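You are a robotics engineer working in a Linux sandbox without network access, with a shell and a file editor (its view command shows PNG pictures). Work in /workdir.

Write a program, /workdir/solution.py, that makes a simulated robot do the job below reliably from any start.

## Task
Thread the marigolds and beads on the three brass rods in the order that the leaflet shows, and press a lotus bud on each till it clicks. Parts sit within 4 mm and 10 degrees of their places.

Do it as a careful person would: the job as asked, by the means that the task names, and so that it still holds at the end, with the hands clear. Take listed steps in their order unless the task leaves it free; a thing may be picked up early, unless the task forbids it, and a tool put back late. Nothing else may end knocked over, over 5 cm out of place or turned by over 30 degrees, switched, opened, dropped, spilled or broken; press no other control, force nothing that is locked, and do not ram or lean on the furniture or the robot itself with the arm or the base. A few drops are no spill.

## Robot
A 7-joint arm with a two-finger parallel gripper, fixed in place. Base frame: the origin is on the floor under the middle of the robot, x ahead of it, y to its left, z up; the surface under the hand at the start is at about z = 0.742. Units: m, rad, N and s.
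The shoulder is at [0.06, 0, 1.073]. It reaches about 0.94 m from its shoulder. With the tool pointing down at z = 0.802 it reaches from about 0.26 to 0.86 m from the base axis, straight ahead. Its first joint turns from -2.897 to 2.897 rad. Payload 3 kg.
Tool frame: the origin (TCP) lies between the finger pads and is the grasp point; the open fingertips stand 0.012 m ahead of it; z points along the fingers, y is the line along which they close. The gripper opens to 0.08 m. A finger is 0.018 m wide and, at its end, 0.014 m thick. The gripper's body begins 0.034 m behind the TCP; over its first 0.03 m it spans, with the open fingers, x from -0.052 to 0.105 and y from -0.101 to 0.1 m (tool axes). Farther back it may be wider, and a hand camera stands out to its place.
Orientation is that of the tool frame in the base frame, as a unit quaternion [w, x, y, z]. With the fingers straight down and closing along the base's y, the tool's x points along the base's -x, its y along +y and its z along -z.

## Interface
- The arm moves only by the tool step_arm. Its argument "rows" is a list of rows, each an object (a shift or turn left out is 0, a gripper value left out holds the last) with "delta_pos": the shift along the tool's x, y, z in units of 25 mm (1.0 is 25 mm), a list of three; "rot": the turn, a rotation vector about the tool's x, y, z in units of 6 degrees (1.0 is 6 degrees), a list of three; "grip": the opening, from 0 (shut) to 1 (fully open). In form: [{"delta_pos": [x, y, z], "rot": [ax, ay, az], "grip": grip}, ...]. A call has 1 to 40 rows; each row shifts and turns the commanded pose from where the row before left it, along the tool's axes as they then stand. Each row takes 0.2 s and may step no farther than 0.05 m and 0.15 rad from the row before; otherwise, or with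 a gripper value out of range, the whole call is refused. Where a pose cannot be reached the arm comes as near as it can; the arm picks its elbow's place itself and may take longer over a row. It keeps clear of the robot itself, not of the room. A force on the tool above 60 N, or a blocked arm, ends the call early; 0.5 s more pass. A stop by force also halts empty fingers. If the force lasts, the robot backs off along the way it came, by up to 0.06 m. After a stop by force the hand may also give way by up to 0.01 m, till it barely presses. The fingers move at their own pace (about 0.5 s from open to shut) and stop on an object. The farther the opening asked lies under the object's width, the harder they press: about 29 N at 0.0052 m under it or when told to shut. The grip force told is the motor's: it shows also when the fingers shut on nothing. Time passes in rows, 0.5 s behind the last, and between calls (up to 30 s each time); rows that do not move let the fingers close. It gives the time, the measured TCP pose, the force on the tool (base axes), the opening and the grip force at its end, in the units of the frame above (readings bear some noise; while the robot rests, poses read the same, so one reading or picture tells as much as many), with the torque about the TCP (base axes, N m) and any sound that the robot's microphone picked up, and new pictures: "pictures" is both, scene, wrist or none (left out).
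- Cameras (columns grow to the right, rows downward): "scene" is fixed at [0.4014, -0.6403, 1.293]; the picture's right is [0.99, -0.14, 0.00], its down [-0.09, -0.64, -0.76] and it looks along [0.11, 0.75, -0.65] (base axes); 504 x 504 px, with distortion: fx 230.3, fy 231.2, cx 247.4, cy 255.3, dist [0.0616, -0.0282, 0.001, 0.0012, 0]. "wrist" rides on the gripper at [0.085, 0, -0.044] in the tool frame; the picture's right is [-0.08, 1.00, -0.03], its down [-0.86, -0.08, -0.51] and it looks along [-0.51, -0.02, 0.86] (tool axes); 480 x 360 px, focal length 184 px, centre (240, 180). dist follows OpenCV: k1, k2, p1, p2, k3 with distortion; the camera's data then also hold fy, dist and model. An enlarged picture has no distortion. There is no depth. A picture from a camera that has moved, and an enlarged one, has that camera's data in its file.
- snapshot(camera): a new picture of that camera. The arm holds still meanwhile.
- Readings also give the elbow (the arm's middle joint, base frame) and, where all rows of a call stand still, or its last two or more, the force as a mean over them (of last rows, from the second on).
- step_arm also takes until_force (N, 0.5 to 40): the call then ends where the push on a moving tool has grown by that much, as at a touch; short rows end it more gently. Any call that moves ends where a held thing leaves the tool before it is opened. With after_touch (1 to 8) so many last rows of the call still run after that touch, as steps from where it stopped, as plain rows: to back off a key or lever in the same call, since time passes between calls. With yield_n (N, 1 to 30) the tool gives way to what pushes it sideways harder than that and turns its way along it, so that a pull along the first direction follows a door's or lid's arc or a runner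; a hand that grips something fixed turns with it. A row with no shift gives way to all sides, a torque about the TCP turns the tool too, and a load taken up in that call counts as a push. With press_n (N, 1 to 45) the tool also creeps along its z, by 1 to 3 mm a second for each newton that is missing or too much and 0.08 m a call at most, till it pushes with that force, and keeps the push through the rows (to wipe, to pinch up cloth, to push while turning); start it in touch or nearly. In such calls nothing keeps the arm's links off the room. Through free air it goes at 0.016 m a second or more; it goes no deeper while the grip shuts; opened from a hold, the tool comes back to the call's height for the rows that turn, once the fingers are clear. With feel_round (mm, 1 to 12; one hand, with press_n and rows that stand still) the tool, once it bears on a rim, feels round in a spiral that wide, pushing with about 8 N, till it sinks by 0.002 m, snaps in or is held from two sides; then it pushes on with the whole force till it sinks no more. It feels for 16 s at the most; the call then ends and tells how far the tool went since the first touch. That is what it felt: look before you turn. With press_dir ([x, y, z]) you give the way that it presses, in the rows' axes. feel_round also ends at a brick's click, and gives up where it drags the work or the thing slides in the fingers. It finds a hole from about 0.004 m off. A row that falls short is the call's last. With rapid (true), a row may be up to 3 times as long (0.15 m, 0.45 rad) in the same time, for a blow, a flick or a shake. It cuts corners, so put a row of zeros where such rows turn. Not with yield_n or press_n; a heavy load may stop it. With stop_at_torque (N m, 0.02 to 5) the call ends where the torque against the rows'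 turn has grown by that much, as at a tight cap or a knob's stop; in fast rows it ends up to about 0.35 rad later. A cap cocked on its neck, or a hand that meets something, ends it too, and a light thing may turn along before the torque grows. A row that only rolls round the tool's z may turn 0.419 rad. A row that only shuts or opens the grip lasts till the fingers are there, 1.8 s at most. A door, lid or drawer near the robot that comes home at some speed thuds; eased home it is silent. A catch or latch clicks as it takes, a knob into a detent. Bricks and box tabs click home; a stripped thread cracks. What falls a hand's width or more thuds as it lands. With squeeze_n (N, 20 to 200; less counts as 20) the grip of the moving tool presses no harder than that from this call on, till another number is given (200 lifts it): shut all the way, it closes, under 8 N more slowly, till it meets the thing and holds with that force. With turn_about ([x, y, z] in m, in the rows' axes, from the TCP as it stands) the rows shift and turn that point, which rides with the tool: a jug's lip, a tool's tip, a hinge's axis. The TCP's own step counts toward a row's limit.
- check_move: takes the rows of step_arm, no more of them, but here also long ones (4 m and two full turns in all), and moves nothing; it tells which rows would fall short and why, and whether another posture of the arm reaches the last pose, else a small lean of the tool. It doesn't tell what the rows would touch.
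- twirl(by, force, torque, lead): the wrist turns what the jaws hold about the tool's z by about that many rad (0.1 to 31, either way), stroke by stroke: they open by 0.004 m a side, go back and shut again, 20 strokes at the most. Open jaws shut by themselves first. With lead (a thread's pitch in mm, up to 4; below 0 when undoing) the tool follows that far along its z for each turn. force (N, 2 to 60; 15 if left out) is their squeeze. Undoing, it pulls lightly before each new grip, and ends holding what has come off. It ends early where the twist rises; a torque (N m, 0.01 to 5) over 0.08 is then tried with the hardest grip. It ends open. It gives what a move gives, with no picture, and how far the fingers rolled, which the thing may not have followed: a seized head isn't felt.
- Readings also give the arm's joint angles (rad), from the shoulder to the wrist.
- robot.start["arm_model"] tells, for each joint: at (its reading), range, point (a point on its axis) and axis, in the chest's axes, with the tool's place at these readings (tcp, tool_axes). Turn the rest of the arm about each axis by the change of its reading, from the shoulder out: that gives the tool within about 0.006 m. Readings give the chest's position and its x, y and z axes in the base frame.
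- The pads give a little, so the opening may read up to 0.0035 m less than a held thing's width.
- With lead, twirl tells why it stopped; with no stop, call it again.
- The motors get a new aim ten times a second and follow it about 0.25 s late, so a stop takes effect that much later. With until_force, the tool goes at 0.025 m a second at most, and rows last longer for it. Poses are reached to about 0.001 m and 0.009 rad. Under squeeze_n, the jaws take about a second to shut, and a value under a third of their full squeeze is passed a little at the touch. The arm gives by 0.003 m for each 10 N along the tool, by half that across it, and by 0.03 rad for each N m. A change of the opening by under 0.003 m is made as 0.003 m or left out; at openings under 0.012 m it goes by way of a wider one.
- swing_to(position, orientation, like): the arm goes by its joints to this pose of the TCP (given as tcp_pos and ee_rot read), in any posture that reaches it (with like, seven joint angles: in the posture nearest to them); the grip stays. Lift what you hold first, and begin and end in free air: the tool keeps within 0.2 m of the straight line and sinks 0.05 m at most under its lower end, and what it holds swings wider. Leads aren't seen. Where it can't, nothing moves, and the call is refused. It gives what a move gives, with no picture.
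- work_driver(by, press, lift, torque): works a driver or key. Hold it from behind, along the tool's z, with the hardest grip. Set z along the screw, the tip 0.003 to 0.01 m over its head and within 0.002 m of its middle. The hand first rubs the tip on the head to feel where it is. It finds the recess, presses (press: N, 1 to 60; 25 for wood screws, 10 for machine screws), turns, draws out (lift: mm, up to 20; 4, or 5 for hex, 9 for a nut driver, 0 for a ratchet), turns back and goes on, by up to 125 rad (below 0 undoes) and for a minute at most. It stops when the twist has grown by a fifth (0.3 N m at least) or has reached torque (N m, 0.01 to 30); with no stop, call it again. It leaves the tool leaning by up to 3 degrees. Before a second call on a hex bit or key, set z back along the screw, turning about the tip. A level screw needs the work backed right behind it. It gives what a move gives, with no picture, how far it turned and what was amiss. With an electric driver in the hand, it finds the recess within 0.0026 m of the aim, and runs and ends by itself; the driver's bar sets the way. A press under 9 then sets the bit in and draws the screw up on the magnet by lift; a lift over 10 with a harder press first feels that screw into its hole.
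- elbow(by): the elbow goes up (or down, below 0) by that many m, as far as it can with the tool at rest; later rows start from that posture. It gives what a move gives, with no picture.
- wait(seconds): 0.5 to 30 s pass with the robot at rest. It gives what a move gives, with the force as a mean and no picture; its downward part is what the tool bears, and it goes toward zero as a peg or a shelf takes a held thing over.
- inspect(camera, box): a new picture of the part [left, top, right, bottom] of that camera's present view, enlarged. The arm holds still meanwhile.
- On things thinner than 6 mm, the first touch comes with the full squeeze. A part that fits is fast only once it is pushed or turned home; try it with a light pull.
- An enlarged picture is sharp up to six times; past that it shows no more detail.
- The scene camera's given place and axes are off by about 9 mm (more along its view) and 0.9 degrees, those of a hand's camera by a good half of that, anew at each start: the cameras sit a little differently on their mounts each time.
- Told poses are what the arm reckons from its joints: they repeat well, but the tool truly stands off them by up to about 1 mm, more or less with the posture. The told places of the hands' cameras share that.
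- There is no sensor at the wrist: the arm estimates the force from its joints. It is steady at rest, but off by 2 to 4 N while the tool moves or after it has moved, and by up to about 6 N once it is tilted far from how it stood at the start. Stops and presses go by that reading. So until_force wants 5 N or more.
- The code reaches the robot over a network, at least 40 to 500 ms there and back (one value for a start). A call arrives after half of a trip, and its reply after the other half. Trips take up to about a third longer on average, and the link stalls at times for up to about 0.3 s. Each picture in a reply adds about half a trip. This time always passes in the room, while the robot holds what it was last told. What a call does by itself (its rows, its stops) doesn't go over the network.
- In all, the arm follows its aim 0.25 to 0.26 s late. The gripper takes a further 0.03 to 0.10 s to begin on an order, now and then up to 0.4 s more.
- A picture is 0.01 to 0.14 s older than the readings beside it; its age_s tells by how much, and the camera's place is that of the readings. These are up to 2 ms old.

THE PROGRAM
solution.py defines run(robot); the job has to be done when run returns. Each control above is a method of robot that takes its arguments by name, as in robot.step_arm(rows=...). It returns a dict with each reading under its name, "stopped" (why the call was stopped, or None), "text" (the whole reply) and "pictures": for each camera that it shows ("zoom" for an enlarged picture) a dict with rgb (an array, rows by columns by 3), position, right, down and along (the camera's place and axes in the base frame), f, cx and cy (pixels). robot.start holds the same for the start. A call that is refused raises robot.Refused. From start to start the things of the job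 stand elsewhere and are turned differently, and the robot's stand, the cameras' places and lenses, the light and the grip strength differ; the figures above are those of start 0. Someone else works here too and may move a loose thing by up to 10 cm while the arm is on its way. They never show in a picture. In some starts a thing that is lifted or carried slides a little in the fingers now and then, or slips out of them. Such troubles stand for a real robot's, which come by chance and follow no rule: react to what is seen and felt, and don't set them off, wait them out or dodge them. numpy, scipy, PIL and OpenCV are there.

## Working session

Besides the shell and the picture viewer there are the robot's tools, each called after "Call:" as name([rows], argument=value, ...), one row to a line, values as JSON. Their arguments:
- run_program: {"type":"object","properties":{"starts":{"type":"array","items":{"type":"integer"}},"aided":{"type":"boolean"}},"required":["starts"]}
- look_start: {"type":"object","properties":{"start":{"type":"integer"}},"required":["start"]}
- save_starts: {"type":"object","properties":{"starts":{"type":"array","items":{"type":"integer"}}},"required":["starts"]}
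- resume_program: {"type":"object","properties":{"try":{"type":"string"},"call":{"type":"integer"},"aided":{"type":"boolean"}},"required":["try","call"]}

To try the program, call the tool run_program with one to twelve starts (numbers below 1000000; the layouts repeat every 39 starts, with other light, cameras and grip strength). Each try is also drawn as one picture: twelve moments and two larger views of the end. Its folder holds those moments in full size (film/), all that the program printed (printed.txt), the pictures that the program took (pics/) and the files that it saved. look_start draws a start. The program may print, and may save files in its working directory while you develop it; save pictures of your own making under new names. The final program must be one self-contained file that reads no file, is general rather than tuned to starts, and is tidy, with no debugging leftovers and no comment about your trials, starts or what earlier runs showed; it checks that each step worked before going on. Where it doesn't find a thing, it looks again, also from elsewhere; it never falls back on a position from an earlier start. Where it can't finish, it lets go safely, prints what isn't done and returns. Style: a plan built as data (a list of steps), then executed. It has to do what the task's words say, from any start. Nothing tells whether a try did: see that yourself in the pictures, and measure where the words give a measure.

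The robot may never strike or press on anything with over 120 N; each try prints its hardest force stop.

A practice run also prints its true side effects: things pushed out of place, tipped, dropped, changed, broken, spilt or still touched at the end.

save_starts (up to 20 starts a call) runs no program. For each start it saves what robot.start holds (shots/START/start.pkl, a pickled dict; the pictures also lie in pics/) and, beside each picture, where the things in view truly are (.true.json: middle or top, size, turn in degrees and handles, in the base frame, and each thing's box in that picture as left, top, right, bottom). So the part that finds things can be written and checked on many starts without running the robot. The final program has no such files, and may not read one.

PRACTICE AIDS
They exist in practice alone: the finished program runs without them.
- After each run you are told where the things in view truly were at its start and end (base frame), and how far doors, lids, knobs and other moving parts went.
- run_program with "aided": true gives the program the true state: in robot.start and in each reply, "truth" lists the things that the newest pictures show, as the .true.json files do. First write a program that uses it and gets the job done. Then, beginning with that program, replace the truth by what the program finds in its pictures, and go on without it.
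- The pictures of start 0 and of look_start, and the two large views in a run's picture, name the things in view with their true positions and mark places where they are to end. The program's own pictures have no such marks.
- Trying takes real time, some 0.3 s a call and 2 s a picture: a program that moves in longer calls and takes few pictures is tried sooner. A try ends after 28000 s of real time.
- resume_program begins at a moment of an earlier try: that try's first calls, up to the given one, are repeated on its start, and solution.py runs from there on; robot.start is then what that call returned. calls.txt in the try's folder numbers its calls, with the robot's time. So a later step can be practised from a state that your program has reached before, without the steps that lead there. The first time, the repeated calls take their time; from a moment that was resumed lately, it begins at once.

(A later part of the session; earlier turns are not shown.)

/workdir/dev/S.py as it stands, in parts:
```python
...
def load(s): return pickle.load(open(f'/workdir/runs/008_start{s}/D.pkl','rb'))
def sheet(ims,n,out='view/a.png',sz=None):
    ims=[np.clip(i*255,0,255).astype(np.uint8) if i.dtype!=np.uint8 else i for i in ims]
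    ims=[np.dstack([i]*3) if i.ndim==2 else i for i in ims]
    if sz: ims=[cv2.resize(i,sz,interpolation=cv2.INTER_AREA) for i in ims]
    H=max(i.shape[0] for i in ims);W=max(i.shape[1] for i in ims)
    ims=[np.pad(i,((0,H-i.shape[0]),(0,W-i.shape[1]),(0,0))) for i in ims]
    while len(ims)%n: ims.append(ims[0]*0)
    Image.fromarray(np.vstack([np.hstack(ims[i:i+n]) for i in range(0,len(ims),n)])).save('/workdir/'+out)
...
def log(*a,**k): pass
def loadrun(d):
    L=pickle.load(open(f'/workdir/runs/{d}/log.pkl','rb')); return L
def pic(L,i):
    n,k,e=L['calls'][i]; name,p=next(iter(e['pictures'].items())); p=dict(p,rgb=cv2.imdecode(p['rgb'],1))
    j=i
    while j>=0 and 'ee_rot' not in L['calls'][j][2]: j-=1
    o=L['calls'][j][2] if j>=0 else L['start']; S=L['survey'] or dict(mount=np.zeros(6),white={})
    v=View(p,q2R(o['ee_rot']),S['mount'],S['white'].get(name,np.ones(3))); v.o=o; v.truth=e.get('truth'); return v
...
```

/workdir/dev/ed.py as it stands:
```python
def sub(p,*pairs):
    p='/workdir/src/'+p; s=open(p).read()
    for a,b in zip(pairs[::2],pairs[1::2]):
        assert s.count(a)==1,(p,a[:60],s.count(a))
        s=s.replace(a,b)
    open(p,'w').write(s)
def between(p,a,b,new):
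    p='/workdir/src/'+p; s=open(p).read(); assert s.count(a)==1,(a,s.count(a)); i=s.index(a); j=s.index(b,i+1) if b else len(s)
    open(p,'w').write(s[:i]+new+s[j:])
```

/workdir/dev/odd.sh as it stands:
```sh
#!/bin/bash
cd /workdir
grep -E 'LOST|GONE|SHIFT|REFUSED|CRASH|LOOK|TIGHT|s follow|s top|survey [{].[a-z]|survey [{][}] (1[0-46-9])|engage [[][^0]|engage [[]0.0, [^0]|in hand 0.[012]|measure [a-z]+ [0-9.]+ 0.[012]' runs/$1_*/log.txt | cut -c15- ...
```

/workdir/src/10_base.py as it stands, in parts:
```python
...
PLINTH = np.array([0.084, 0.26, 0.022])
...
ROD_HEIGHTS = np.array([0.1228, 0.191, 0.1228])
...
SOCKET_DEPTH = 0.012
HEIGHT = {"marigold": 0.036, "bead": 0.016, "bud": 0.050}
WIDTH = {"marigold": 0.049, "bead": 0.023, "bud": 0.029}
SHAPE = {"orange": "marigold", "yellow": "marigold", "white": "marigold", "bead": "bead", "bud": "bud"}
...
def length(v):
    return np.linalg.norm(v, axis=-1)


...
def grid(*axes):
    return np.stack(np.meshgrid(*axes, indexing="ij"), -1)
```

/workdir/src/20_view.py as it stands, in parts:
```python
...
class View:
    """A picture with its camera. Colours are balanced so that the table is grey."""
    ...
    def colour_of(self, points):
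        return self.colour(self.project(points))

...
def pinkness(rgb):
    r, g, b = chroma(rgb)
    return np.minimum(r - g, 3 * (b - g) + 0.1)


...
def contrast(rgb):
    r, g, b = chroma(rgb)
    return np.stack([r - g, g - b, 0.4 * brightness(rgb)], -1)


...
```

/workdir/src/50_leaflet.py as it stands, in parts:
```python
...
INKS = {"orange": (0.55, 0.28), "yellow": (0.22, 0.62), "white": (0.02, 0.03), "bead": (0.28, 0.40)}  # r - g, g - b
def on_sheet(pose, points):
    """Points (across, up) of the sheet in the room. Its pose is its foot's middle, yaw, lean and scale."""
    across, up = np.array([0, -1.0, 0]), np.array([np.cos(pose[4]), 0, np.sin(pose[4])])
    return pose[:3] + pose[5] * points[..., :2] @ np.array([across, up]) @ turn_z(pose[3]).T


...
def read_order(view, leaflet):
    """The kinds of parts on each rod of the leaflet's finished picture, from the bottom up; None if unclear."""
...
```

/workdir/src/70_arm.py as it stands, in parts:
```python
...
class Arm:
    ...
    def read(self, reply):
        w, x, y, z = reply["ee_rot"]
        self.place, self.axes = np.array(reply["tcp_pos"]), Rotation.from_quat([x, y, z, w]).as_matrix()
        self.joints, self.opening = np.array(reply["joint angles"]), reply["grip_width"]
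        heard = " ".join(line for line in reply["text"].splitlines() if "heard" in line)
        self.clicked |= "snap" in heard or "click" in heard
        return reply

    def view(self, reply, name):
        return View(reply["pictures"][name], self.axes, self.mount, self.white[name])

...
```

```bash
cd /workdir && sed -i 's/cut -c15-110/cut -c15-140/' dev/odd.sh; dev/odd.sh 023; echo; cut -c1-250 runs/023_start120/log.txt; echo; cut -c1-200 runs/023_start127/log.txt | sed -n 10,60p
```

```text
118:59 56s SHIFT bead [0.7649, 0.2849, 0.747]
118:79 92s SHIFT bead [0.7945, 0.2243, 0.747]
121:129 170s in hand 0.25 [0.1205, -0.6134, -0.437] [0.0, -0.002, 0.0]
121:267 377s measure yellow 0.007 0.21 [0.4407, 0.6555, 0.7539] [-0.0048, 0.0138, 0.9999]
123:60 68s SHIFT bud [0.501, -0.7162, 0.7665]
123:206 285s in hand 0.26 [0.3, 1.1, 3.3] [0.0008, 0.0023, -0.0002]
123:209 289s engage [2.4, 0.0] [-0.2, -0.4, 4.5] 40.6 0.0364 -inf
123:211 290s in hand 0.29 [0.4, 0.9, 3.8] [0.0011, 0.0021, -0.0002]
123:214 294s engage [-2.4, 0.0] [-0.0, -0.0, 4.3] 40.6 0.0364 -inf
123:219 300s engage [0.0, 2.4] [0.6, 0.2, -27.1] 43.6 0.051 -inf
123:389 541s LOST orange [0.5152, -0.2434, 1.0229]
123:397 547s follow [0.5166, -0.2377, 0.7469, -0.2597, 1.0789] {0: array([ 0.54 , -0.153,  0.879]), 1: array([ 0.515, 
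123:398 550s LOOK AGAIN
123:404 552s follow [0.5151, -0.2437, 0.7469, -0.2578, 1.0789] {0: array([ 0.54 , -0.152,  0.879]), 1: array([ 0.514, 
123:405 556s LOOK AGAIN
123:411 558s follow [0.5162, -0.2441, 0.7469, -0.2685, 1.0789] {0: array([ 0.54 , -0.152,  0.879]), 1: array([ 0.515, 
123:412 561s LOOK AGAIN
123:427 580s measure orange 0.005 0.28 [0.5894, -0.0859, 0.7743] [0.0277, 0.0167, 0.9995]
123:429 588s TIGHT 2
123:459 627s follow [0.5176, -0.2365, 0.7469, -0.2678, 1.0789] {0: array([ 0.54 , -0.153,  0.879]), 1: None, 2: None}
123:460 630s LOOK AGAIN
124:339 553s measure orange 0.007 0.15 [0.5465, -0.1461, 0.7616] [-0.0196, 0.0151, 0.9997]
124:447 723s engage [2.4, 0.0] [1.1, -0.2, -1.3] 9.0 0.0291 -inf
124:452 729s engage [-2.4, 0.0] [-0.6391, 0.2043, -0.8217] 9.0 0.0291 -inf
124:457 734s engage [0.0, 2.4] [1.3, 0.5, -7.8] 9.0 0.0291 -inf
125:58 51s survey {} 16
125:235 288s measure bead 0.005 0.29 [0.4175, -0.3933, 0.7501] [-0.0105, -0.0307, 0.9995]
125:239 299s measure bead 0.007 0.21 [0.4185, -0.3951, 0.7519] [-0.8527, 0.5205, -0.0441]
125:282 359s LOST yellow [0.4621, -0.2292, 0.9315]
125:291 364s follow [0.482, -0.1408, 0.7338, -0.2166, 1.0424] {0: array([ 0.5  , -0.05 ,  0.862]), 1: array([ 0.481, -
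125:293 368s LOOK AGAIN
125:300 372s follow [0.4823, -0.1404, 0.7338, -0.2121, 1.0424] {0: array([ 0.5  , -0.05 ,  0.862]), 1: array([ 0.481, 
125:302 375s LOOK AGAIN
125:309 378s follow [0.4814, -0.1405, 0.7338, -0.2121, 1.0424] {0: array([ 0.499, -0.05 ,  0.862]), 1: array([ 0.481, 
125:311 382s LOOK AGAIN
125:372 461s LOST white [0.481, -0.1403, 1.0021]
125:380 465s follow [0.4807, -0.1397, 0.7338, -0.2131, 1.0424] {0: array([ 0.499, -0.05 ,  0.862]), 1: array([ 0.48 , 
125:381 468s LOOK AGAIN
125:387 469s follow [0.4812, -0.1389, 0.7338, -0.2176, 1.0424] {0: array([ 0.499, -0.05 ,  0.862]), 1: array([ 0.48 , 
125:388 472s LOOK AGAIN
125:394 474s follow [0.481, -0.1392, 0.7338, -0.2131, 1.0424] {0: array([ 0.499, -0.05 ,  0.862]), 1: array([ 0.48 , -
125:395 476s LOOK AGAIN
125:412 494s measure white 0.005 0.26 [0.7108, 0.0887, 0.7525] [0.0113, 0.0013, 0.9999]
125:416 499s measure white 0.007 0.15 [0.7099, 0.0899, 0.7515] [-0.0054, 0.0061, 1.0]
125:479 593s measure orange 0.004 0.26 [0.8143, 0.0838, 0.7539] [0.0027, -0.0026, 1.0]
126:364 454s measure bud 0.005 0.23 [0.4601, -0.5258, 0.7665] [-0.0049, 0.0063, 1.0]
127:79 80s follow [0.6391, 0.1576, 0.7424, 0.2516, 1.0615] {0: array([0.614, 0.247, 0.873]), 1: array([0.638, 0.156, 0
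127:81 85s LOST orange [0.6146, 0.2471, 0.9425]
127:90 92s follow [0.6387, 0.157, 0.7424, 0.2548, 1.0615] {0: array([0.614, 0.247, 0.873]), 1: array([0.638, 0.156, 0.
127:92 95s LOOK AGAIN
127:99 99s follow [0.6389, 0.1585, 0.7424, 0.2513, 1.0615] {0: array([0.615, 0.247, 0.873]), 1: array([0.638, 0.156, 0
127:101 103s LOOK AGAIN
127:108 106s follow [0.6383, 0.1572, 0.7424, 0.255, 1.0615] {0: array([0.614, 0.247, 0.873]), 1: array([0.638, 0.156, 
127:110 110s LOOK AGAIN
127:176 172s survey {'orange': 1} 14
127:240 236s survey {'orange': 1} 14
128:422 582s measure bud 0.005 0.29 [0.2042, -0.6064, 0.7702] [0.0055, 0.0007, 1.0]

0 0s STEP ('measure_plinth',)
29 22s plinth [0.5207, -0.0184, 0.7482, -0.0796, 1.0494] [-4.3, -1.6, 5.6, 5.4, 3.8, -1.6] [0.0519, 0.072, 0.0415, 0.1253, 0.0934, 0.1246, 0.0676, 0.1057, 0.0322, 0.0229, 0.0496, 0.021]
29 22s STEP ('read_leaflet',)
32 29s leaflet [0.7484, 0.0071, 0.7493, 0.0098, 1.1076, 1.0005] None
35 34s leaflet [0.7475, 0.0074, 0.7503, 0.0065, 1.102, 1.0011] None
38 39s leaflet [0.7474, 0.0074, 0.7503, 0.0061, 1.1031, 1.0011] None
41 46s leaflet [0.7469, 0.0073, 0.7508, 0.0062, 1.1007, 1.0006] None
44 52s leaflet [0.7469, 0.0074, 0.7508, 0.006, 1.1004, 1.0008] None
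47 59s leaflet [0.7468, 0.0075, 0.751, 0.0058, 1.1015, 1.0009] None

58 54s confirm orange [0.6467, 0.3654, 0.7658] [True]
60 56s confirm orange [0.4818, 0.6452, 0.7658] [True]
60 56s survey {} 15
60 56s STEP ('make_room',)
60 56s later [2.5, 0.2, 0.2, 0.1, 0.4, 0.4, 0.3, 2.8, 0.2, 0.3, 2.1, 0.9, 3.6, 0.6, 0.4]
60 56s STEP ('thread', 'orange', 0)
62 59s measure orange 0.005 0.81 [0.4846, 0.6485, 0.7615] [0.0159, 0.0365, 0.9992]
62 59s grasp 0.9 [40.0, 10.0] 0.775
66 65s measure orange 0.007 0.76 [0.4851, 0.6481, 0.7609] [-0.011, 0.0424, 0.999]
69 68s measure orange 0.004 0.54 [0.4852, 0.6469, 0.7617] [-0.0077, 0.0442, 0.999]
70 69s closed in [0.5539, 0.5559, 0.0465]
72 74s lifted 0.0398 [0.4867, 0.0, -0.0389] [-0.1721, -0.0018, -0.9851]
72 74s thread 0.5 -53.0
74 77s ! swing_to the held thing left the tool; the commanded pose is now the measured one ['heard: thud']
75 80s ! swing_to  ['heard: thud, thud']
77 80s tip 0 0.93 [-1.5, -1.1, 0.0]
78 80s tip 1 0.78 [-1.2, -1.2, 0.0]
79 80s tip 2 0.98 [-1.5, -1.0, 0.0]
79 80s follow [0.6391, 0.1576, 0.7424, 0.2516, 1.0615] {0: array([0.614, 0.247, 0.873]), 1: array([0.638, 0.156, 0.945]), 2: array([0.661, 0.066, 0.873])}
79 80s thread 1.5 117.0
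81 85s LOST orange [0.6146, 0.2471, 0.9425]
84 87s sits [0.1, 0.0, 0.0]
88 92s tip 0 0.95 [-0.9623, -0.5267, 0.0]
89 92s tip 1 0.81 [-0.9504, -0.8496, 0.0]
90 92s tip 2 0.97 [-1.5, -0.6, 0.0]
90 92s follow [0.6387, 0.157, 0.7424, 0.2548, 1.0615] {0: array([0.614, 0.247, 0.873]), 1: array([0.638, 0.156, 0.945]), 2: array([0.661, 0.066, 0.873])}
92 95s LOOK AGAIN
93 95s sits [0.1, 0.0, 0.0]
97 99s tip 0 0.95 [-1.1, -2.0, 0.0]
98 99s tip 1 0.79 [-1.0, -2.4, 0.0]
99 99s tip 2 0.98 [-0.6, -2.2, 0.0]
99 99s follow [0.6389, 0.1585, 0.7424, 0.2513, 1.0615] {0: array([0.615, 0.247, 0.873]), 1: array([0.638, 0.156, 0.945]), 2: array([0.661, 0.066, 0.873])}
101 103s LOOK AGAIN
102 103s sits [0.1, 0.0, 0.0]
106 106s tip 0 0.95 [-0.3535, -0.6921, 0.0]
107 106s tip 1 0.81 [-0.4537, -1.1549, 0.0]
108 106s tip 2 0.97 [-0.7443, -1.0745, 0.0]
108 106s follow [0.6383, 0.1572, 0.7424, 0.255, 1.0615] {0: array([0.614, 0.247, 0.873]), 1: array([0.638, 0.156, 0.945]), 2: array([0.661, 0.066, 0.873])}
110 110s LOOK AGAIN
111 110s sits [0.1, 0.0, 0.0]
176 172s confirm bead [0.2867, -0.6332, 0.7552] []
176 172s survey {'orange': 1} 14
240 236s confirm bead [0.2876, -0.6341, 0.7552] []
240 236s survey {'orange': 1} 14
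```

```bash
cd /workdir && cat src/50_leaflet.py; cat dev/w.py
```

```text
# ---------------------------------------------------------------- the leaflet

SHEET = Piece(block([-0.21, 0, 0], [0.21, 0.297, 0]), contrast, noise=0.001, samples=80)
PANEL = Piece(block([0.009, 0.016, 0], [0.193, 0.075, 0]), redness, noise=0.001)  # the maroon plan view
LEAN = 1.11  # of the sheet, up from the table (rad)
FINISHED_PICTURE = np.array([-0.10, 0.05])  # where on the sheet the finished spires are drawn
INKS = {"orange": (0.55, 0.28), "yellow": (0.22, 0.62), "white": (0.02, 0.03), "bead": (0.28, 0.40)}  # r - g, g - b


def on_sheet(pose, points):
    """Points (across, up) of the sheet in the room. Its pose is its foot's middle, yaw, lean and scale."""
    across, up = np.array([0, -1.0, 0]), np.array([np.cos(pose[4]), 0, np.sin(pose[4])])
    return pose[:3] + pose[5] * points[..., :2] @ np.array([across, up]) @ turn_z(pose[3]).T


def find_leaflet(views, plinth):
    """The leaflet's pose, found by its maroon panel."""
    middle, half = PANEL.points.mean(0)[:2], np.ptp(PANEL.points, axis=0)[:2] / 2
    probes = grid(np.linspace(-1.12, 1.12, 12), np.linspace(-1.35, 1.35, 6)).reshape(-1, 2)
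    inside = abs(probes).max(1) < 1
    weights = np.where(inside, 1 / inside.sum(), -1 / (~inside).sum())
    inked = []
    for view in views:
        r, g, b = chroma(view.image(0.7))
        slab = cover(view, on_plinth(plinth, SLAB.points * [1.2, 1.06, 1]))
        maroon = (r - g > 0.25) & (r - g > 3 * abs(g - b)) & ~slab
        inked.append(np.pad(maroon | ((r - b > 0.3) & ndimage.binary_dilation(maroon, iterations=8)), 1))

    def best_of(centres, yaws):
        best = (-np.inf, None, None)
        for yaw in yaws:
            points = centres.reshape(-1, 1, 3) + on_sheet(np.array([0, 0, 0, yaw, LEAN, 1]), probes * half)
            match = 0
            for view, ink in zip(views, inked):
                columns, rows = np.moveaxis(np.clip(view.project(points) + 1, 0, view.size + 1).astype(int), -1, 0)
                match += ink[rows, columns] @ weights / len(views)
            if match.max() > best[0]:
                best = (match.max(), centres.reshape(-1, 3)[match.argmax()], yaw)
        return best[1:]

    centre = plinth[:3] + UP * middle[1] * np.sin(LEAN)
    coarse, fine = np.arange(-0.54, 0.55, 0.012), np.arange(-0.021, 0.022, 0.003)
    centre, yaw = best_of(centre + grid(coarse, coarse, [0]), plinth[3] + np.arange(-1.05, 1.1, 0.15))
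    centre, yaw = best_of(centre + grid(fine, fine, [0]), yaw + np.arange(-0.15, 0.16, 0.025))
    pose = np.append(centre, [yaw, LEAN, 1])
    pose[:3] -= on_sheet(pose, middle) - centre
    pose, _ = fit_outlines([(view, piece) for view in views for piece in (PANEL, SHEET)], on_sheet, pose,
                           np.array([0.01, 0.01, 0.002, 0.05, 0.01, 0.005]), (0.008, 0.004))
    return pose


def read_order(view, leaflet):
    """The kinds of parts on each rod of the leaflet's finished picture, from the bottom up; None if unclear."""
    cell = 0.0004
    page = FINISHED_PICTURE + grid(np.arange(-0.07, 0.07, cell), np.arange(-0.04, 0.046, cell))
    rgb = view.colour_of(on_sheet(leaflet, page))
    paper = np.median(rgb, axis=(0, 1))
    rgb = cv2.GaussianBlur(rgb / paper, (0, 0), 1.5)
    buds = blobs((pinkness(rgb) > 0.3) & (rgb[..., 0] > 0.6), 40)
    if len(buds) < 3:
        return None
    buds = sorted((page[0, 0] + cell * middle for middle in buds[:3]), key=lambda bud: bud[0])
    drawn = (buds[2][0] - buds[0][0]) / (ROD_PLACES[0] - ROD_PLACES[2])

    def best_below(bud, depth, room):
        """The least mismatch for the stack under a depth, with its kinds."""
        if room < 0.003:
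            return (0.0 if room > -0.003 else np.inf), []
        options = []
        for shape in ("marigold", "bead"):
            spots = grid(*[[-0.2, 0, 0.2]] * 2) * [WIDTH[shape], HEIGHT[shape]] - [0, depth + HEIGHT[shape] / 2]
            ink = contrast(view.colour_of(on_sheet(leaflet, bud + drawn * spots)) / paper)[..., :2]
            miss, kind = min((length(ink - INKS[k]).mean(), k) for k in INKS if SHAPE[k] == shape)
            rest, kinds = best_below(bud, depth + HEIGHT[shape], room - HEIGHT[shape])
            options.append((rest + miss * HEIGHT[shape], kinds + [kind]))
        return min(options)

    rooms = ROD_HEIGHTS - PLINTH[2] - SOCKET_DEPTH
    stacks = [best_below(bud, 0.029, room) for bud, room in zip(buds, rooms)]
    if any(miss > 0.15 * room for (miss, _), room in zip(stacks, rooms)):
        return None
    return [kinds for _, kinds in stacks]


from S import *
# usage: w.py RUN start:call ...   (nearest picture at or before the call)
ims=[]
for a in sys.argv[2:]:
    d,c=a.split(':'); c=int(c); L=loadrun(sys.argv[1]+'_start'+d)
    while not L['calls'][c-1][2]['pictures']: c-=1
    v=pic(L,c-1); im=cv2.resize(v.raw,(400,300),interpolation=cv2.INTER_AREA); cv2.putText(im,d+':'+str(c),(5,20),0,.7,(0,255,255),2); ims.append(im)
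sheet(ims,min(len(ims),4 if len(ims)>9 or len(ims) in(4,7,8) else 3))
```

```bash
cd /workdir && grep -E "left the tool|thud" runs/01[89]_*/log.txt runs/02*/log.txt | cut -c1-170; for s in 123 125; do echo == $s; grep -B7 -A1 LOST runs/023_start$s/log.txt | cut -c1-170; done; cat dev/show.py
```

```text
runs/018_start42/log.txt:105 131s ! step_arm  ['heard: thud']
runs/018_start42/log.txt:180 234s ! step_arm  ['heard: thud']
runs/018_start43/log.txt:112 129s ! step_arm  ['heard: thud']
runs/018_start43/log.txt:187 227s ! step_arm  ['heard: thud']
runs/018_start43/log.txt:271 342s ! step_arm  ['heard: thud']
runs/018_start44/log.txt:104 144s ! step_arm  ['heard: thud']
runs/018_start44/log.txt:179 259s ! step_arm  ['heard: thud']
runs/018_start46/log.txt:106 121s ! step_arm  ['heard: thud']
runs/018_start46/log.txt:181 217s ! step_arm  ['heard: thud']
runs/018_start50/log.txt:132 134s ! step_arm  ['heard: thud']
runs/018_start50/log.txt:207 228s ! step_arm  ['heard: thud']
runs/018_start53/log.txt:179 243s ! step_arm  ['heard: thud']
runs/018_start56/log.txt:130 200s ! step_arm  ['heard: thud']
runs/018_start56/log.txt:205 319s ! step_arm  ['heard: thud']
runs/018_start58/log.txt:108 121s ! step_arm  ['heard: thud']
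runs/018_start58/log.txt:206 252s ! step_arm  ['heard: thud']
runs/018_start63/log.txt:108 125s ! swing_to the held thing left the tool; the commanded pose is now the measured one ['heard: thud']
runs/018_start63/log.txt:145 168s ! step_arm  ['heard: thud']
runs/018_start64/log.txt:105 131s ! step_arm  ['heard: thud']
runs/018_start64/log.txt:180 238s ! step_arm  ['heard: thud']
runs/018_start65/log.txt:106 121s ! step_arm  ['heard: thud']
runs/018_start65/log.txt:181 219s ! step_arm  ['heard: thud']
runs/018_start78/log.txt:129 135s ! step_arm  ['heard: thud']
runs/018_start78/log.txt:204 231s ! step_arm  ['heard: thud']
runs/019_start66/log.txt:185 198s ! step_arm  ['heard: thud']
runs/019_start67/log.txt:113 117s ! step_arm  ['heard: thud']
runs/019_start67/log.txt:188 214s ! step_arm  ['heard: thud']
runs/019_start68/log.txt:133 170s ! step_arm  ['heard: thud']
runs/019_start68/log.txt:233 296s ! step_arm  ['heard: thud']
runs/019_start69/log.txt:105 111s ! step_arm  ['heard: thud']
runs/019_start69/log.txt:180 204s ! step_arm  ['heard: thud']
runs/019_start70/log.txt:114 138s ! step_arm  ['heard: thud']
runs/019_start70/log.txt:189 242s ! step_arm  ['heard: thud']
runs/019_start71/log.txt:114 142s ! step_arm  ['heard: thud']
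runs/019_start71/log.txt:189 253s ! step_arm  ['heard: thud']
runs/019_start72/log.txt:114 170s ! step_arm  ['heard: thud']
runs/019_start72/log.txt:189 290s ! step_arm  ['heard: thud']
runs/019_start73/log.txt:106 113s ! step_arm  ['heard: thud']
runs/019_start73/log.txt:181 216s ! step_arm  ['heard: thud']
runs/019_start74/log.txt:105 112s ! step_arm  ['heard: thud']
runs/019_start74/log.txt:180 204s ! step_arm  ['heard: thud']
runs/019_start74/log.txt:264 309s ! step_arm  ['heard: thud']
runs/019_start75/log.txt:111 133s ! step_arm  ['heard: thud']
runs/019_start75/log.txt:186 241s ! step_arm  ['heard: thud']
runs/019_start75/log.txt:439 601s ! swing_to the held thing left the tool; the commanded pose is now the measured one ['heard: thud']
runs/019_start76/log.txt:110 114s ! step_arm  ['heard: thud']
runs/019_start76/log.txt:249 267s ! step_arm  ['heard: thud']
runs/019_start77/log.txt:107 121s ! step_arm  ['heard: thud']
runs/019_start77/log.txt:182 216s ! step_arm  ['heard: thud']
runs/020_start100/log.txt:108 107s ! step_arm  ['heard: thud']
runs/020_start100/log.txt:183 195s ! step_arm  ['heard: thud']
runs/020_start101/log.txt:137 228s ! step_arm  ['heard: thud']
runs/020_start101/log.txt:212 356s ! step_arm  ['heard: thud']
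runs/020_start102/log.txt:120 163s ! step_arm  ['heard: thud']
runs/020_start102/log.txt:195 274s ! step_arm  ['heard: thud']
runs/020_start103/log.txt:105 127s ! step_arm  ['heard: thud']
runs/020_start103/log.txt:180 237s ! step_arm  ['heard: thud']
runs/020_start104/log.txt:113 151s ! step_arm  ['heard: thud']
runs/020_start104/log.txt:192 272s ! step_arm  ['heard: thud']
runs/020_start105/log.txt:110 118s ! step_arm  ['heard: thud']
runs/020_start105/log.txt:185 214s ! step_arm  ['heard: thud']
runs/020_start106/log.txt:112 160s ! step_arm  ['heard: thud']
runs/020_start106/log.txt:196 293s ! step_arm  ['heard: thud']
runs/020_start107/log.txt:131 163s ! step_arm  ['heard: thud']
runs/020_start107/log.txt:208 268s ! step_arm  ['heard: thud']
runs/020_start107/log.txt:275 361s ! swing_to the held thing left the tool; the commanded pose is now the measured one ['heard: thud']
runs/020_start107/log.txt:312 403s ! step_arm  ['heard: thud']
runs/020_start108/log.txt:103 134s ! step_arm  ['heard: thud']
runs/020_start108/log.txt:178 246s ! step_arm  ['heard: thud']
runs/020_start109/log.txt:113 155s ! step_arm  ['heard: thud']
runs/020_start109/log.txt:188 268s ! step_arm  ['heard: thud']
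runs/020_start115/log.txt:107 127s ! step_arm  ['heard: thud']
runs/020_start115/log.txt:182 230s ! step_arm  ['heard: thud']
runs/020_start117/log.txt:129 184s ! step_arm  ['heard: thud']
runs/020_start117/log.txt:204 311s ! step_arm  ['heard: thud']
runs/023_start118/log.txt:150 192s ! step_arm  ['heard: thud']
runs/023_start118/log.txt:225 295s ! step_arm  ['heard: thud']
runs/023_start119/log.txt:108 159s ! step_arm  ['heard: thud']
runs/023_start119/log.txt:183 284s ! step_arm  ['heard: thud']
runs/023_start121/log.txt:108 141s ! step_arm  ['heard: thud']
runs/023_start121/log.txt:183 253s ! step_arm  ['heard: thud']
runs/023_start122/log.txt:105 132s ! step_arm  ['heard: thud']
runs/023_start122/log.txt:180 244s ! step_arm  ['heard: thud']
runs/023_start123/log.txt:130 179s ! step_arm  ['heard: thud']
runs/023_start123/log.txt:220 301s ! step_arm  ['heard: thud']
runs/023_start123/log.txt:295 408s ! step_arm  ['heard: thud']
runs/023_start123/log.txt:386 537s ! step_arm stopped in row 7: the held thing left the tool; the commanded pose is now the measured one ['heard: thud']
runs/023_start124/log.txt:103 156s ! step_arm  ['heard: thud']
runs/023_start124/log.txt:178 283s ! step_arm  ['heard: thud']
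runs/023_start124/log.txt:253 407s ! step_arm  ['heard: thud']
runs/023_start125/log.txt:105 120s ! step_arm  ['heard: thud']
runs/023_start125/log.txt:180 216s ! step_arm  ['heard: thud']
runs/023_start125/log.txt:278 353s ! step_arm stopped in row 3: the held thing left the tool; the commanded pose is now the measured one []
runs/023_start125/log.txt:369 456s ! step_arm stopped in row 3: the held thing left the tool; the commanded pose is now the measured one []
runs/023_start126/log.txt:106 114s ! step_arm  ['heard: thud']
runs/023_start126/log.txt:181 210s ! step_arm  ['heard: thud']
runs/023_start127/log.txt:74 77s ! swing_to the held thing left the tool; the commanded pose is now the measured one ['heard: thud']
runs/023_start127/log.txt:75 80s ! swing_to  ['heard: thud, thud']
runs/023_start128/log.txt:139 175s ! step_arm  ['heard: thud']
runs/023_start128/log.txt:214 286s ! step_arm  ['heard: thud']
runs/023_start129/log.txt:106 150s ! step_arm  ['heard: thud']
runs/023_start129/log.txt:181 268s ! step_arm  ['heard: thud']
== 123
375 521s grasp 1.9 [-70.0, -0.0] 0.519
379 527s measure orange 0.007 0.78 [0.5748, -0.0631, 0.7741] [0.0081, -0.0266, 0.9996]
382 531s measure orange 0.004 0.61 [0.5751, -0.0639, 0.7735] [0.0097, -0.0245, 0.9997]
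383 532s closed in [-0.5859, -0.2699, 0.4442]
385 535s lifted 0.0378 [0.1329, 0.0, 0.4448] [-0.0016, 0.0012, -1.0]
385 535s thread 0.5 -61.0
386 537s ! step_arm stopped in row 7: the held thing left the tool; the commanded pose is now the measured one ['heard: thud']
389 541s LOST orange [0.5152, -0.2434, 1.0229]
392 544s sits [0.04, 0.0, 0.0]
== 125
267 340s grasp 3.0 [-20.0, -10.0] 0.337
272 345s measure yellow 0.007 0.78 [0.3956, -0.016, 0.753] [-0.0051, -0.009, 0.9999]
275 349s measure yellow 0.004 0.68 [0.3959, -0.0164, 0.7521] [0.0104, -0.0071, 0.9999]
276 350s closed in [0.5827, 0.1014, 0.1933]
278 353s ! step_arm stopped in row 3: the held thing left the tool; the commanded pose is now the measured one []
278 353s lifted 0.0369 [0.4552, -0.0, 0.28] [0.1782, -0.0034, -0.984]
278 353s thread 0.6 -41.0
282 359s LOST yellow [0.4621, -0.2292, 0.9315]
285 362s sits [0.18, 0.0, 0.0]
--
359 444s grasp 0.5 [-10.0, -10.0] 0.572
363 448s measure white 0.007 0.82 [0.6225, 0.0978, 0.7609] [-0.0029, 0.0003, 1.0]
366 451s measure white 0.004 0.73 [0.6232, 0.0979, 0.7596] [0.0125, -0.0049, 0.9999]
367 452s closed in [-0.2623, -0.019, 0.5206]
369 456s ! step_arm stopped in row 3: the held thing left the tool; the commanded pose is now the measured one []
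369 456s lifted 0.0342 [-0.3457, 0.0, 0.4693] [0.1675, 0.004, -0.9859]
369 456s thread 0.3 15.0
372 461s LOST white [0.481, -0.1403, 1.0021]
375 464s sits [0.14, 0.0, 0.0]
from S import *
def show(r,a,b):
    L=loadrun(r)
    for i in range(a-1,b):
        n,k,e=L['calls'][i]
        if 'tcp_pos' in e: print(i+1,n,len(k.get('rows',[])),{x:y for x,y in k.items() if x not in('rows','position','orientation','like','box','camera')},np.round(e['tcp_pos'],4),'w',e['grip_width'],'F',e['grip_force'],np.round(e['wrist_force'],1),e['stopped'] and e['stopped'][:50], np.round(e['joint angles'],2) if J else '')
    print()
J='-j' in sys.argv
if __name__=='__main__':
    show(sys.argv[1],int(sys.argv[2]),int(sys.argv[3]))
```

```bash
cd /workdir/dev && python show.py 023_start127 70 83 | cut -c1-250
```

```text
70 step_arm 2 {'until_force': 6} [0.4858 0.6475 0.7617] w 0.066 F 0.1 [ 0.8 -1.1  2.3] None 
71 step_arm 1 {'squeeze_n': 20} [0.4856 0.6469 0.7623] w 0.04 F 16.9 [ 0.5 -1.   4.1] None 
72 step_arm 3 {} [0.4852 0.6467 0.8111] w 0.0398 F 16.3 [ 1.1 -0.7 -1.7] None 
73 step_arm 7 {} [0.4853 0.6474 1.0434] w 0.0398 F 16.6 [ 1.5 -0.2 -1.3] None 
74 swing_to 0 {} [0.5292 0.5904 1.0468] w 0.0297 F 0.1 [ 1.7 -0.5 -0.9] the held thing left the tool; the commanded pose i 
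75 swing_to 0 {} [0.5606 0.1352 1.0723] w 0.0 F 0.1 [1.4 0.2 0.7] None 
80 swing_to 0 {} [0.6145 0.2465 1.0427] w 0.0 F 0.0 [ 0.5 -0.5 -0.1] None 
81 step_arm 3 {} [0.6146 0.2471 0.9425] w 0.0 F 0.1 [ 1.4 -0.3  1.2] None 
82 step_arm 1 {} [0.6146 0.2471 0.9425] w 0.04 F 0.0 [ 1.5 -0.1  1. ] None 
83 step_arm 4 {} [0.6142 0.2471 1.0225] w 0.04 F 0.0 [ 1.   0.1 -1.5] None 
```

```bash
cd /workdir/dev && python w.py 023 120:31 120:32 120:35 120:38 120:41 120:47
```

```text
(no output)
```

View /workdir/view/a.png

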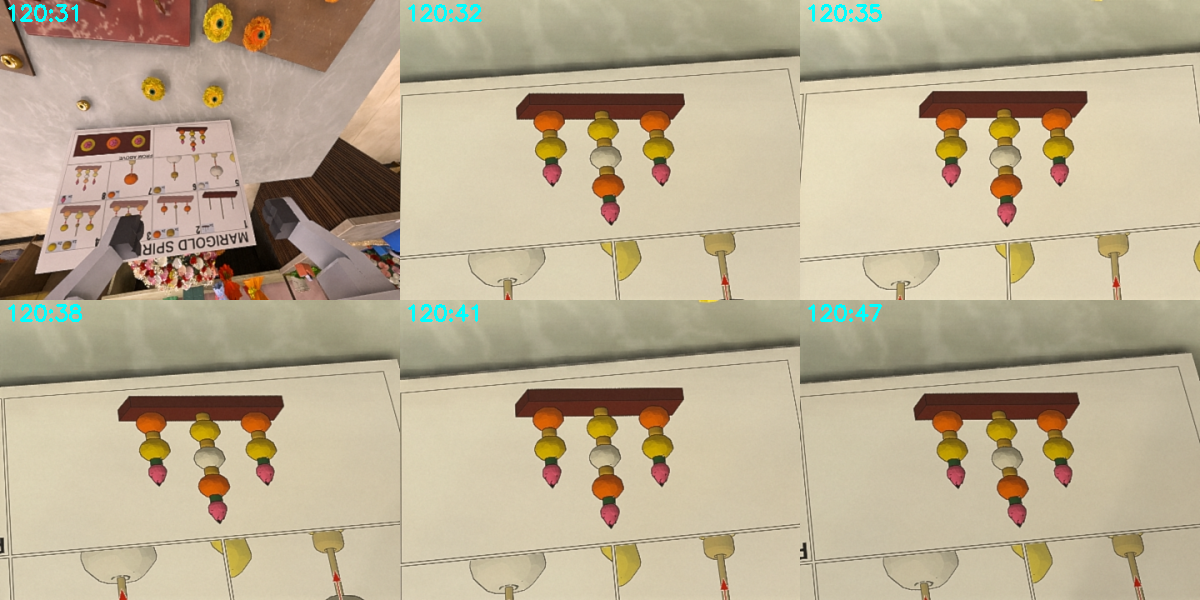

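```bash
cd /workdir && cat src/20_view.py && cat > dev/lf2.py <<'E'
import sys; sys.path.insert(0,'/workdir/dev')
from S import *
import re,os
def cases(pat):
    for d in sorted(glob.glob('/workdir/runs/'+pat)):
        if not os.path.exists(d+'/log.txt'): continue
        rows=[l for l in open(d+'/log.txt') if ' leaflet [' in l]
        if not rows: continue
        L=loadrun(os.path.basename(d))
        for l in rows[:2]:
            v=pic(L,int(l.split()[0])-1)
            yield os.path.basename(d),v,np.array(eval(re.search(r'\[[^\]]*\]',l).group()))
if __name__=='__main__':
    C=[(d,v,p) for pat in ('01[89]_*','020_*','023_*') for d,v,p in cases(pat)]
    out=[]
    for d,v,p in C:
        out.append((d,dict(rgb=v.raw),p,v.__dict__))
    pickle.dump([(d,p,{k:x for k,x in dd.items() if k not in('o','truth')}) for d,_,p,dd in out],open('/workdir/dev/leaf.pkl','wb')); print(len(out))
E
python dev/lf2.py
```

```text
# ---------------------------------------------------------------- pictures

class View:
    """A picture with its camera. Colours are balanced so that the table is grey."""

    def __init__(self, picture, tool=np.eye(3), mount=np.zeros(6), white=np.ones(3)):
        self.raw = np.asarray(picture["rgb"])
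        self.size = np.array(self.raw.shape[1::-1])
        self.f = np.array([picture["f"], picture.get("fy") or picture["f"]])
        self.centre = np.array([picture["cx"], picture["cy"]])
        self.dist = np.array(picture.get("dist", np.zeros(5)), float)
        self.told_place = np.array(picture["position"], float)
        self.told_axes = np.array([picture["right"], picture["down"], picture["along"]], float).T
        self.tool, self.white = tool, white
        self.remount(mount)

    def remount(self, mount):
        """Correct the told camera pose by a shift and a turn, both in tool axes."""
        self.place = self.told_place + self.tool @ mount[:3]
        self.axes = self.tool @ turn(mount[3:]) @ self.tool.T @ self.told_axes

    def project(self, points):
        local = (points - self.place) @ self.axes
        flat = local[..., :2] / np.maximum(local[..., 2:], 1e-4)
        if self.dist.any():
            r2 = np.minimum((flat ** 2).sum(-1, keepdims=True), 3.0)
            flat = flat * (1 + self.dist[0] * r2 + self.dist[1] * r2 ** 2)
        return flat * self.f + self.centre

    def rays(self, pixels):
        flat = (np.asarray(pixels, float) - self.centre) / self.f
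        return unit(np.concatenate([flat, np.ones_like(flat[..., :1])], -1) @ self.axes.T)

    def at_height(self, pixels, height):
        rays = self.rays(pixels)
        return self.place + rays * (height - self.place[2]) / np.minimum(rays[..., 2:], -1e-3)

    def pixels_per_metre(self, point):
        return self.f[0] / np.maximum((point - self.place) @ self.axes[:, 2], 1e-3)

    def shows(self, points, margin=2):
        pixels = self.project(points)
        return ((pixels > margin) & (pixels < self.size - margin)).all(-1)

    def colour(self, pixels):
        """Balanced colour (0 to about 1) at an array of pixel positions."""
        where = np.clip(pixels, -9, 9000).astype(np.float32).reshape(-1, pixels.shape[-2], 2) - 0.5
        rgb = cv2.remap(self.raw.astype(np.float32), where, None, cv2.INTER_LINEAR, borderMode=cv2.BORDER_REPLICATE)
        return rgb.reshape(*pixels.shape[:-1], 3) / (255 * self.white)

    def colour_of(self, points):
        return self.colour(self.project(points))

    def image(self, blur):
        return cv2.GaussianBlur(self.raw.astype(np.float32), (0, 0), blur) / (255 * self.white)

    def table_white(self, near):
        """Colour cast, from the table around a point."""
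        span = np.linspace(-0.25, 0.25, 40)
        points = grid(near[0] + span, near[1] + span, [ROUGH_TABLE]).reshape(-1, 3)
        rgb = self.colour_of(points[self.shows(points)]) * self.white
        rgb = rgb[(rgb.max(1) < 0.98) & (rgb.min(1) > 0.12)]
        casts = rgb / rgb.mean(1, keepdims=True)
        alike = length(casts[:, None] - casts[None]) < 0.03
        return casts[alike[alike.sum(1).argmax()]].mean(0)


def cover(view, points):
    """Mask of what a convex set of points hides in a picture."""
    mask = np.zeros(view.raw.shape[:2], np.uint8)
    points = points[(points - view.place) @ view.axes[:, 2] > 0.01]
    if len(points) > 2:
        cv2.fillConvexPoly(mask, cv2.convexHull(np.clip(view.project(points), -3e4, 3e4).astype(np.int32)), 1)
    return mask > 0


def peaks(score, least, apart):
    """Cells where a score has its local tops, the highest first."""
    score = ndimage.gaussian_filter(score, 1)
    tops = np.argwhere((score == ndimage.maximum_filter(score, 2 * apart + 1)) & (score > least))
    kept = []
    for top in sorted(tops, key=lambda cell: -score[tuple(cell)]):
        if all(length(top - other) > apart for other in kept):
            kept.append(top)
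    return [tuple(top) for top in kept]


def blobs(mask, least):
    """Middles (row, column) of a mask's patches of at least that many cells, the largest first."""
    _, _, stats, middles = cv2.connectedComponentsWithStats(mask.astype(np.uint8))
    return [middles[k, ::-1] for k in 1 + np.argsort(-stats[1:, 4]) if stats[k, 4] >= least]


# ---------------------------------------------------------------- colours

def chroma(rgb):
    """Red, green and blue as shares of the brightest of them."""
    return np.moveaxis(rgb / (rgb.max(-1, keepdims=True) + 0.04), -1, 0)


def redness(rgb):
    r, g, b = chroma(rgb)
    return r - g - 1.2 * np.maximum(g - b, 0)


def goldness(rgb):
    r, g, b = chroma(rgb)
    return np.minimum(r, g) - b - 2 * np.maximum(g - r, 0)


def greenness(rgb):
    r, g, b = chroma(rgb)
    return g - np.maximum(r, b)


def pinkness(rgb):
    r, g, b = chroma(rgb)
    return np.minimum(r - g, 3 * (b - g) + 0.1)


def brightness(rgb):
    return np.log(rgb[..., :2].mean(-1) + 0.05)


def contrast(rgb):
    r, g, b = chroma(rgb)
    return np.stack([r - g, g - b, 0.4 * brightness(rgb)], -1)


def saturation(rgb):
    r, _, b = chroma(rgb)
    return r - b


def capped(tint, low, high):
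    return lambda rgb: np.clip(tint(rgb), low, high)


def is_wood(rgb):
    r, g, b = chroma(rgb)
    return (r - b > 0.12) & (r - g > 0.06) & (r - g < 0.4) & (g - b < 0.3)


def petal_masks(rgb):
    r, g, b = chroma(rgb)
    return {"orange": (r - b > 0.6) & (g < 0.64 * r) & (g > b + 0.08),
            "yellow": (r - b > 0.55) & (g >= 0.64 * r),
            "white": (abs(r - b) < 0.3) & (abs(r - g) < 0.15)}


def bloom_masks(rgb):
    """The petal masks of a picture; white petals are told from the table by their ruffles."""
    ground = ndimage.uniform_filter(rgb[..., 1], 5)
    masks = petal_masks(rgb)
    masks["white"] &= ndimage.uniform_filter(abs(rgb[..., 1] - ground), 5) > 0.015 * ground
    return masks


96
```

```bash
cd /workdir && cat > dev/lf3.py <<'E'
import sys; sys.path.insert(0,'/workdir/dev')
from S import *
import inspect
src=open('/workdir/src/50_leaflet.py').read()
src=src[src.index('def read_order'):]
src=src.replace("    if len(buds) < 3:","    D['buds']=[tuple((cell*b).round(3)) for b in buds]; D['paper']=paper; D['m']=(pinkness(rgb) > 0.3); D['rgb']=rgb; D['r']=np.percentile(rgb[...,0][pinkness(rgb)>.3],[10,50,90]) if D['m'].any() else 0; D['n']=((pinkness(rgb)>.3)&(rgb[...,0]>.6)).sum()\n    if len(buds) < 3:").replace("    if any(miss >","    D['miss']=np.array([m/r for (m,_),r in zip(stacks,rooms)])\n    if any(miss >")
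D={}; exec(src)
ims=[]
for d,p,dd in pickle.load(open('/workdir/dev/leaf.pkl','rb'))[::2]:
    v=View.__new__(View); v.__dict__=dd; D.clear(); o=read_order(v,p)
    print(d,bool(o),len(D['buds']),D['n'],D.get('miss'),D['r'].round(2))
    if '120' in d or '121' in d: ims+=[D['rgb']*.8,np.clip(pinkness(D['rgb']),0,1),np.clip(D['rgb'][...,0],0,1)]
sheet(ims,6)
E
python dev/lf3.py
```

```text
018_start42 True 3 1089 [0.0505 0.0517 0.0498] [0.58 0.77 0.89]
018_start43 True 3 1129 [0.1055 0.089  0.1014] [0.62 0.81 0.93]
018_start44 True 3 1079 [0.0806 0.0725 0.0819] [0.61 0.78 0.88]
018_start46 True 3 1187 [0.049  0.0513 0.0504] [0.61 0.8  0.92]
018_start50 True 3 1108 [0.0947 0.0803 0.0995] [0.31 0.38 0.77]
018_start53 True 3 1100 [0.0641 0.0671 0.0625] [0.59 0.79 0.9 ]
018_start56 True 3 1090 [0.0412 0.0514 0.0393] [0.58 0.77 0.89]
018_start58 True 3 1105 [0.0524 0.0595 0.05  ] [0.59 0.79 0.91]
018_start63 True 3 1086 [0.0579 0.0545 0.0568] [0.62 0.8  0.9 ]
018_start64 True 3 1144 [0.0513 0.0577 0.0533] [0.58 0.78 0.92]
018_start65 True 3 1160 [0.0701 0.0654 0.0701] [0.59 0.8  0.93]
018_start78 True 3 1092 [0.0994 0.0874 0.0998] [0.61 0.79 0.89]
019_start66 True 3 1125 [0.0438 0.0488 0.0449] [0.59 0.79 0.91]
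019_start67 True 3 1174 [0.092  0.0869 0.0903] [0.63 0.81 0.93]
019_start68 True 3 1131 [0.0544 0.0548 0.057 ] [0.61 0.79 0.9 ]
019_start69 True 3 1109 [0.0476 0.0513 0.0473] [0.59 0.78 0.9 ]
019_start70 True 3 1230 [0.101  0.0931 0.0992] [0.57 0.78 0.94]
019_start71 True 3 1179 [0.0679 0.0696 0.0672] [0.65 0.83 0.94]
019_start72 True 3 1127 [0.1301 0.1109 0.1278] [0.61 0.79 0.92]
019_start73 True 3 1141 [0.1031 0.0912 0.0994] [0.6  0.79 0.93]
019_start74 True 3 1084 [0.0952 0.0768 0.0937] [0.6  0.77 0.87]
019_start75 True 3 1098 [0.045  0.0511 0.0459] [0.6  0.78 0.89]
019_start76 True 3 1126 [0.0983 0.0902 0.0944] [0.61 0.8  0.92]
019_start77 True 3 1141 [0.0946 0.0867 0.0923] [0.63 0.81 0.93]
020_start100 True 3 1125 [0.1145 0.1049 0.1107] [0.58 0.76 0.89]
020_start101 True 3 1136 [0.0527 0.0528 0.0504] [0.6  0.79 0.91]
020_start102 True 3 1094 [0.0912 0.0783 0.0892] [0.63 0.8  0.9 ]
020_start103 True 3 1114 [0.0502 0.0623 0.051 ] [0.59 0.78 0.91]
020_start104 True 3 1170 [0.1143 0.0966 0.114 ] [0.6  0.79 0.93]
020_start105 True 3 1128 [0.0768 0.0707 0.0711] [0.61 0.8  0.93]
020_start106 True 3 1097 [0.1152 0.1019 0.1137] [0.61 0.78 0.9 ]
020_start107 True 3 1119 [0.0788 0.0748 0.0782] [0.6  0.8  0.93]
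020_start108 True 3 1145 [0.0849 0.0812 0.081 ] [0.62 0.81 0.93]
020_start109 True 3 1165 [0.0792 0.0811 0.0823] [0.61 0.79 0.92]
020_start115 True 3 1089 [0.1076 0.0925 0.0977] [0.59 0.77 0.89]
020_start117 True 3 1153 [0.0754 0.0636 0.0705] [0.34 0.43 0.84]
023_start118 True 3 1109 [0.149  0.1298 0.1492] [0.6  0.79 0.92]
023_start119 True 3 1167 [0.0931 0.0868 0.0946] [0.63 0.83 0.94]
023_start120 False 3 1215 [0.157  0.1182 0.1544] [0.64 0.81 0.93]
023_start121 True 3 1151 [0.0465 0.0504 0.0532] [0.6  0.8  0.93]
023_start122 True 3 1068 [0.1061 0.0961 0.1077] [0.59 0.76 0.89]
023_start123 True 3 1113 [0.0619 0.0592 0.0596] [0.59 0.77 0.89]
023_start124 True 3 1075 [0.0621 0.0647 0.0601] [0.59 0.77 0.87]
023_start125 True 3 1091 [0.0539 0.0589 0.057 ] [0.6  0.78 0.9 ]
023_start126 True 3 1167 [0.0494 0.0526 0.0454] [0.54 0.78 0.91]
023_start127 True 3 1065 [0.0712 0.069  0.0703] [0.6  0.78 0.89]
023_start128 True 3 1204 [0.065  0.0611 0.0649] [0.34 0.44 0.9 ]
023_start129 True 3 1064 [0.0778 0.0698 0.0762] [0.59 0.76 0.87]
```

```bash
cd /workdir && cat > dev/lf4.py <<'E'
import sys; sys.path.insert(0,'/workdir/dev')
from S import *
src=open('/workdir/src/50_leaflet.py').read()
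src=src[src.index('def read_order'):src.index('    def best_below')]+'''
    out={}
    for bud,st in zip(buds,ORDER):
        depth=.029
        for k in st[::-1]:
            shape=SHAPE[k]
            spots = grid(*[[-0.2, 0, 0.2]] * 2) * [WIDTH[shape], HEIGHT[shape]] - [0, depth + HEIGHT[shape] / 2]
            out.setdefault(k,[]).append(np.median(contrast(view.colour_of(on_sheet(leaflet, bud + drawn * spots)) / paper).reshape(-1,3),0)); depth+=HEIGHT[shape]
    return out
'''
ORDER=[['orange', 'bead', 'yellow'], ['bead', 'yellow', 'bead', 'white', 'bead', 'orange'], ['orange', 'bead', 'yellow']]
exec(src)
im=np.full((600,600,3),255,np.uint8); col=dict(orange=(255,100,0),yellow=(200,200,0),bead=(90,60,0),white=(0,0,255))
for d,p,dd in pickle.load(open('/workdir/dev/leaf.pkl','rb')):
    v=View.__new__(View); v.__dict__=dd; o=read_order(v,p)
    for k,vs in o.items():
        for x in vs: cv2.circle(im,(int(60+x[0]*600),int(540-x[1]*600)),4 if '120' in d else 1,col[k],1)
for k,x in INKS.items(): cv2.drawMarker(im,(int(60+x[0]*600),int(540-x[1]*600)),(0,0,0))
for t in np.arange(0,.91,.1): cv2.putText(im,'%.1f'%t,(int(50+t*600),590),0,.4,(0,0,0)); cv2.putText(im,'%.1f'%t,(0,int(545-t*600)),0,.4,(0,0,0))
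sheet([im],1)
E
python dev/lf4.py
```

```text
(no output)
```

View /workdir/view/a.png

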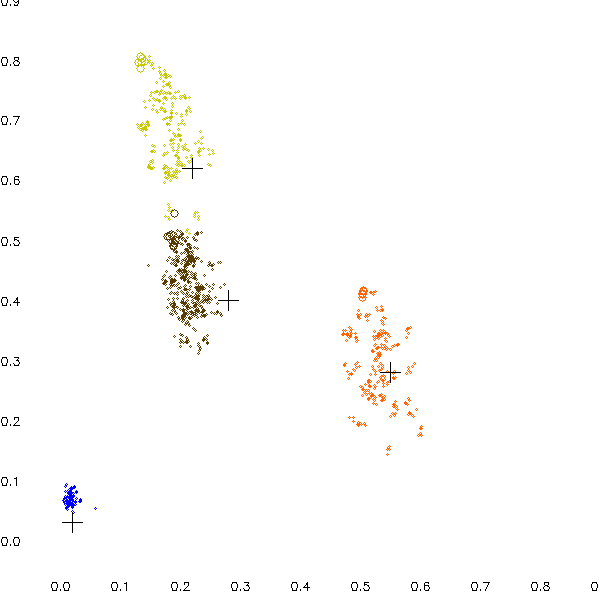

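```bash
cd /workdir && python - <<'E'
import sys; sys.path.insert(0,'dev')
from ed import *
sub('50_leaflet.py','{"orange": (0.55, 0.28), "yellow": (0.22, 0.62), "white": (0.02, 0.03), "bead": (0.28, 0.40)}','{"orange": (0.53, 0.29), "yellow": (0.18, 0.67), "white": (0.02, 0.07), "bead": (0.21, 0.42)}',
'miss > 0.15 * room','miss > 0.2 * room')
E
cat > dev/lf5.py <<'E'
import sys; sys.path.insert(0,'/workdir/dev')
from S import *
src=open('/workdir/src/50_leaflet.py').read()
src=src[src.index('def read_order'):src.index('    def best_below')].replace('read_order','margins')+'''
    def allb(bud, depth, room):
        if room < 0.003:
            return [(0.0,[])] if room > -0.003 else []
        o=[]
        for shape in ("marigold", "bead"):
            spots = grid(*[[-0.2, 0, 0.2]] * 2) * [WIDTH[shape], HEIGHT[shape]] - [0, depth + HEIGHT[shape] / 2]
            ink = contrast(view.colour_of(on_sheet(leaflet, bud + drawn * spots)) / paper)[..., :2]
            R=allb(bud, depth + HEIGHT[shape], room - HEIGHT[shape])
            o+=[(r+length(ink - INKS[k]).mean()*HEIGHT[shape],ks+[k]) for k in INKS if SHAPE[k]==shape for r,ks in R]
        return o
    rooms = ROD_HEIGHTS - PLINTH[2] - SOCKET_DEPTH
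    return [[(round(m/room,3),''.join(k[0] for k in ks)) for m,ks in sorted(allb(bud,.029,room))[:2]] for bud,room in zip(buds,rooms)]
'''
exec(src); R=[]
for d,p,dd in pickle.load(open('/workdir/dev/leaf.pkl','rb'))[::2]:
    v=View.__new__(View); v.__dict__=dd; o=margins(v,p)
    R.append((min(b[0]-a[0] for a,b in o),max(a[0] for a,b in o),d,[a[1] for a,b in o],[b[1] for a,b in o]))
for r in sorted(R)[:6]: print(r)
print(max(r[1] for r in R),{str(r[3]) for r in R})
E
python dev/lf5.py
```

```text
(np.float64(0.01200000000000001), np.float64(0.129), '018_start43', ['oby', 'bybwbo', 'oby'], ['oyb', 'bbywbo', 'oyb'])
(np.float64(0.018000000000000002), np.float64(0.116), '023_start120', ['oby', 'bybwbo', 'oby'], ['oyb', 'yywbo', 'oyb'])
(np.float64(0.024), np.float64(0.06), '019_start67', ['oby', 'bybwbo', 'oby'], ['oyb', 'ybbwbo', 'oyb'])
(np.float64(0.024000000000000007), np.float64(0.13), '018_start50', ['oby', 'bybwbo', 'oby'], ['oyb', 'bbywbo', 'oyb'])
(np.float64(0.02500000000000001), np.float64(0.093), '019_start72', ['oby', 'bybwbo', 'oby'], ['oyb', 'yywbo', 'oyb'])
(np.float64(0.025999999999999995), np.float64(0.055), '020_start108', ['oby', 'bybwbo', 'oby'], ['oyb', 'ybbwbo', 'oyb'])
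0.13 {"['oby', 'bybwbo', 'oby']"}
```

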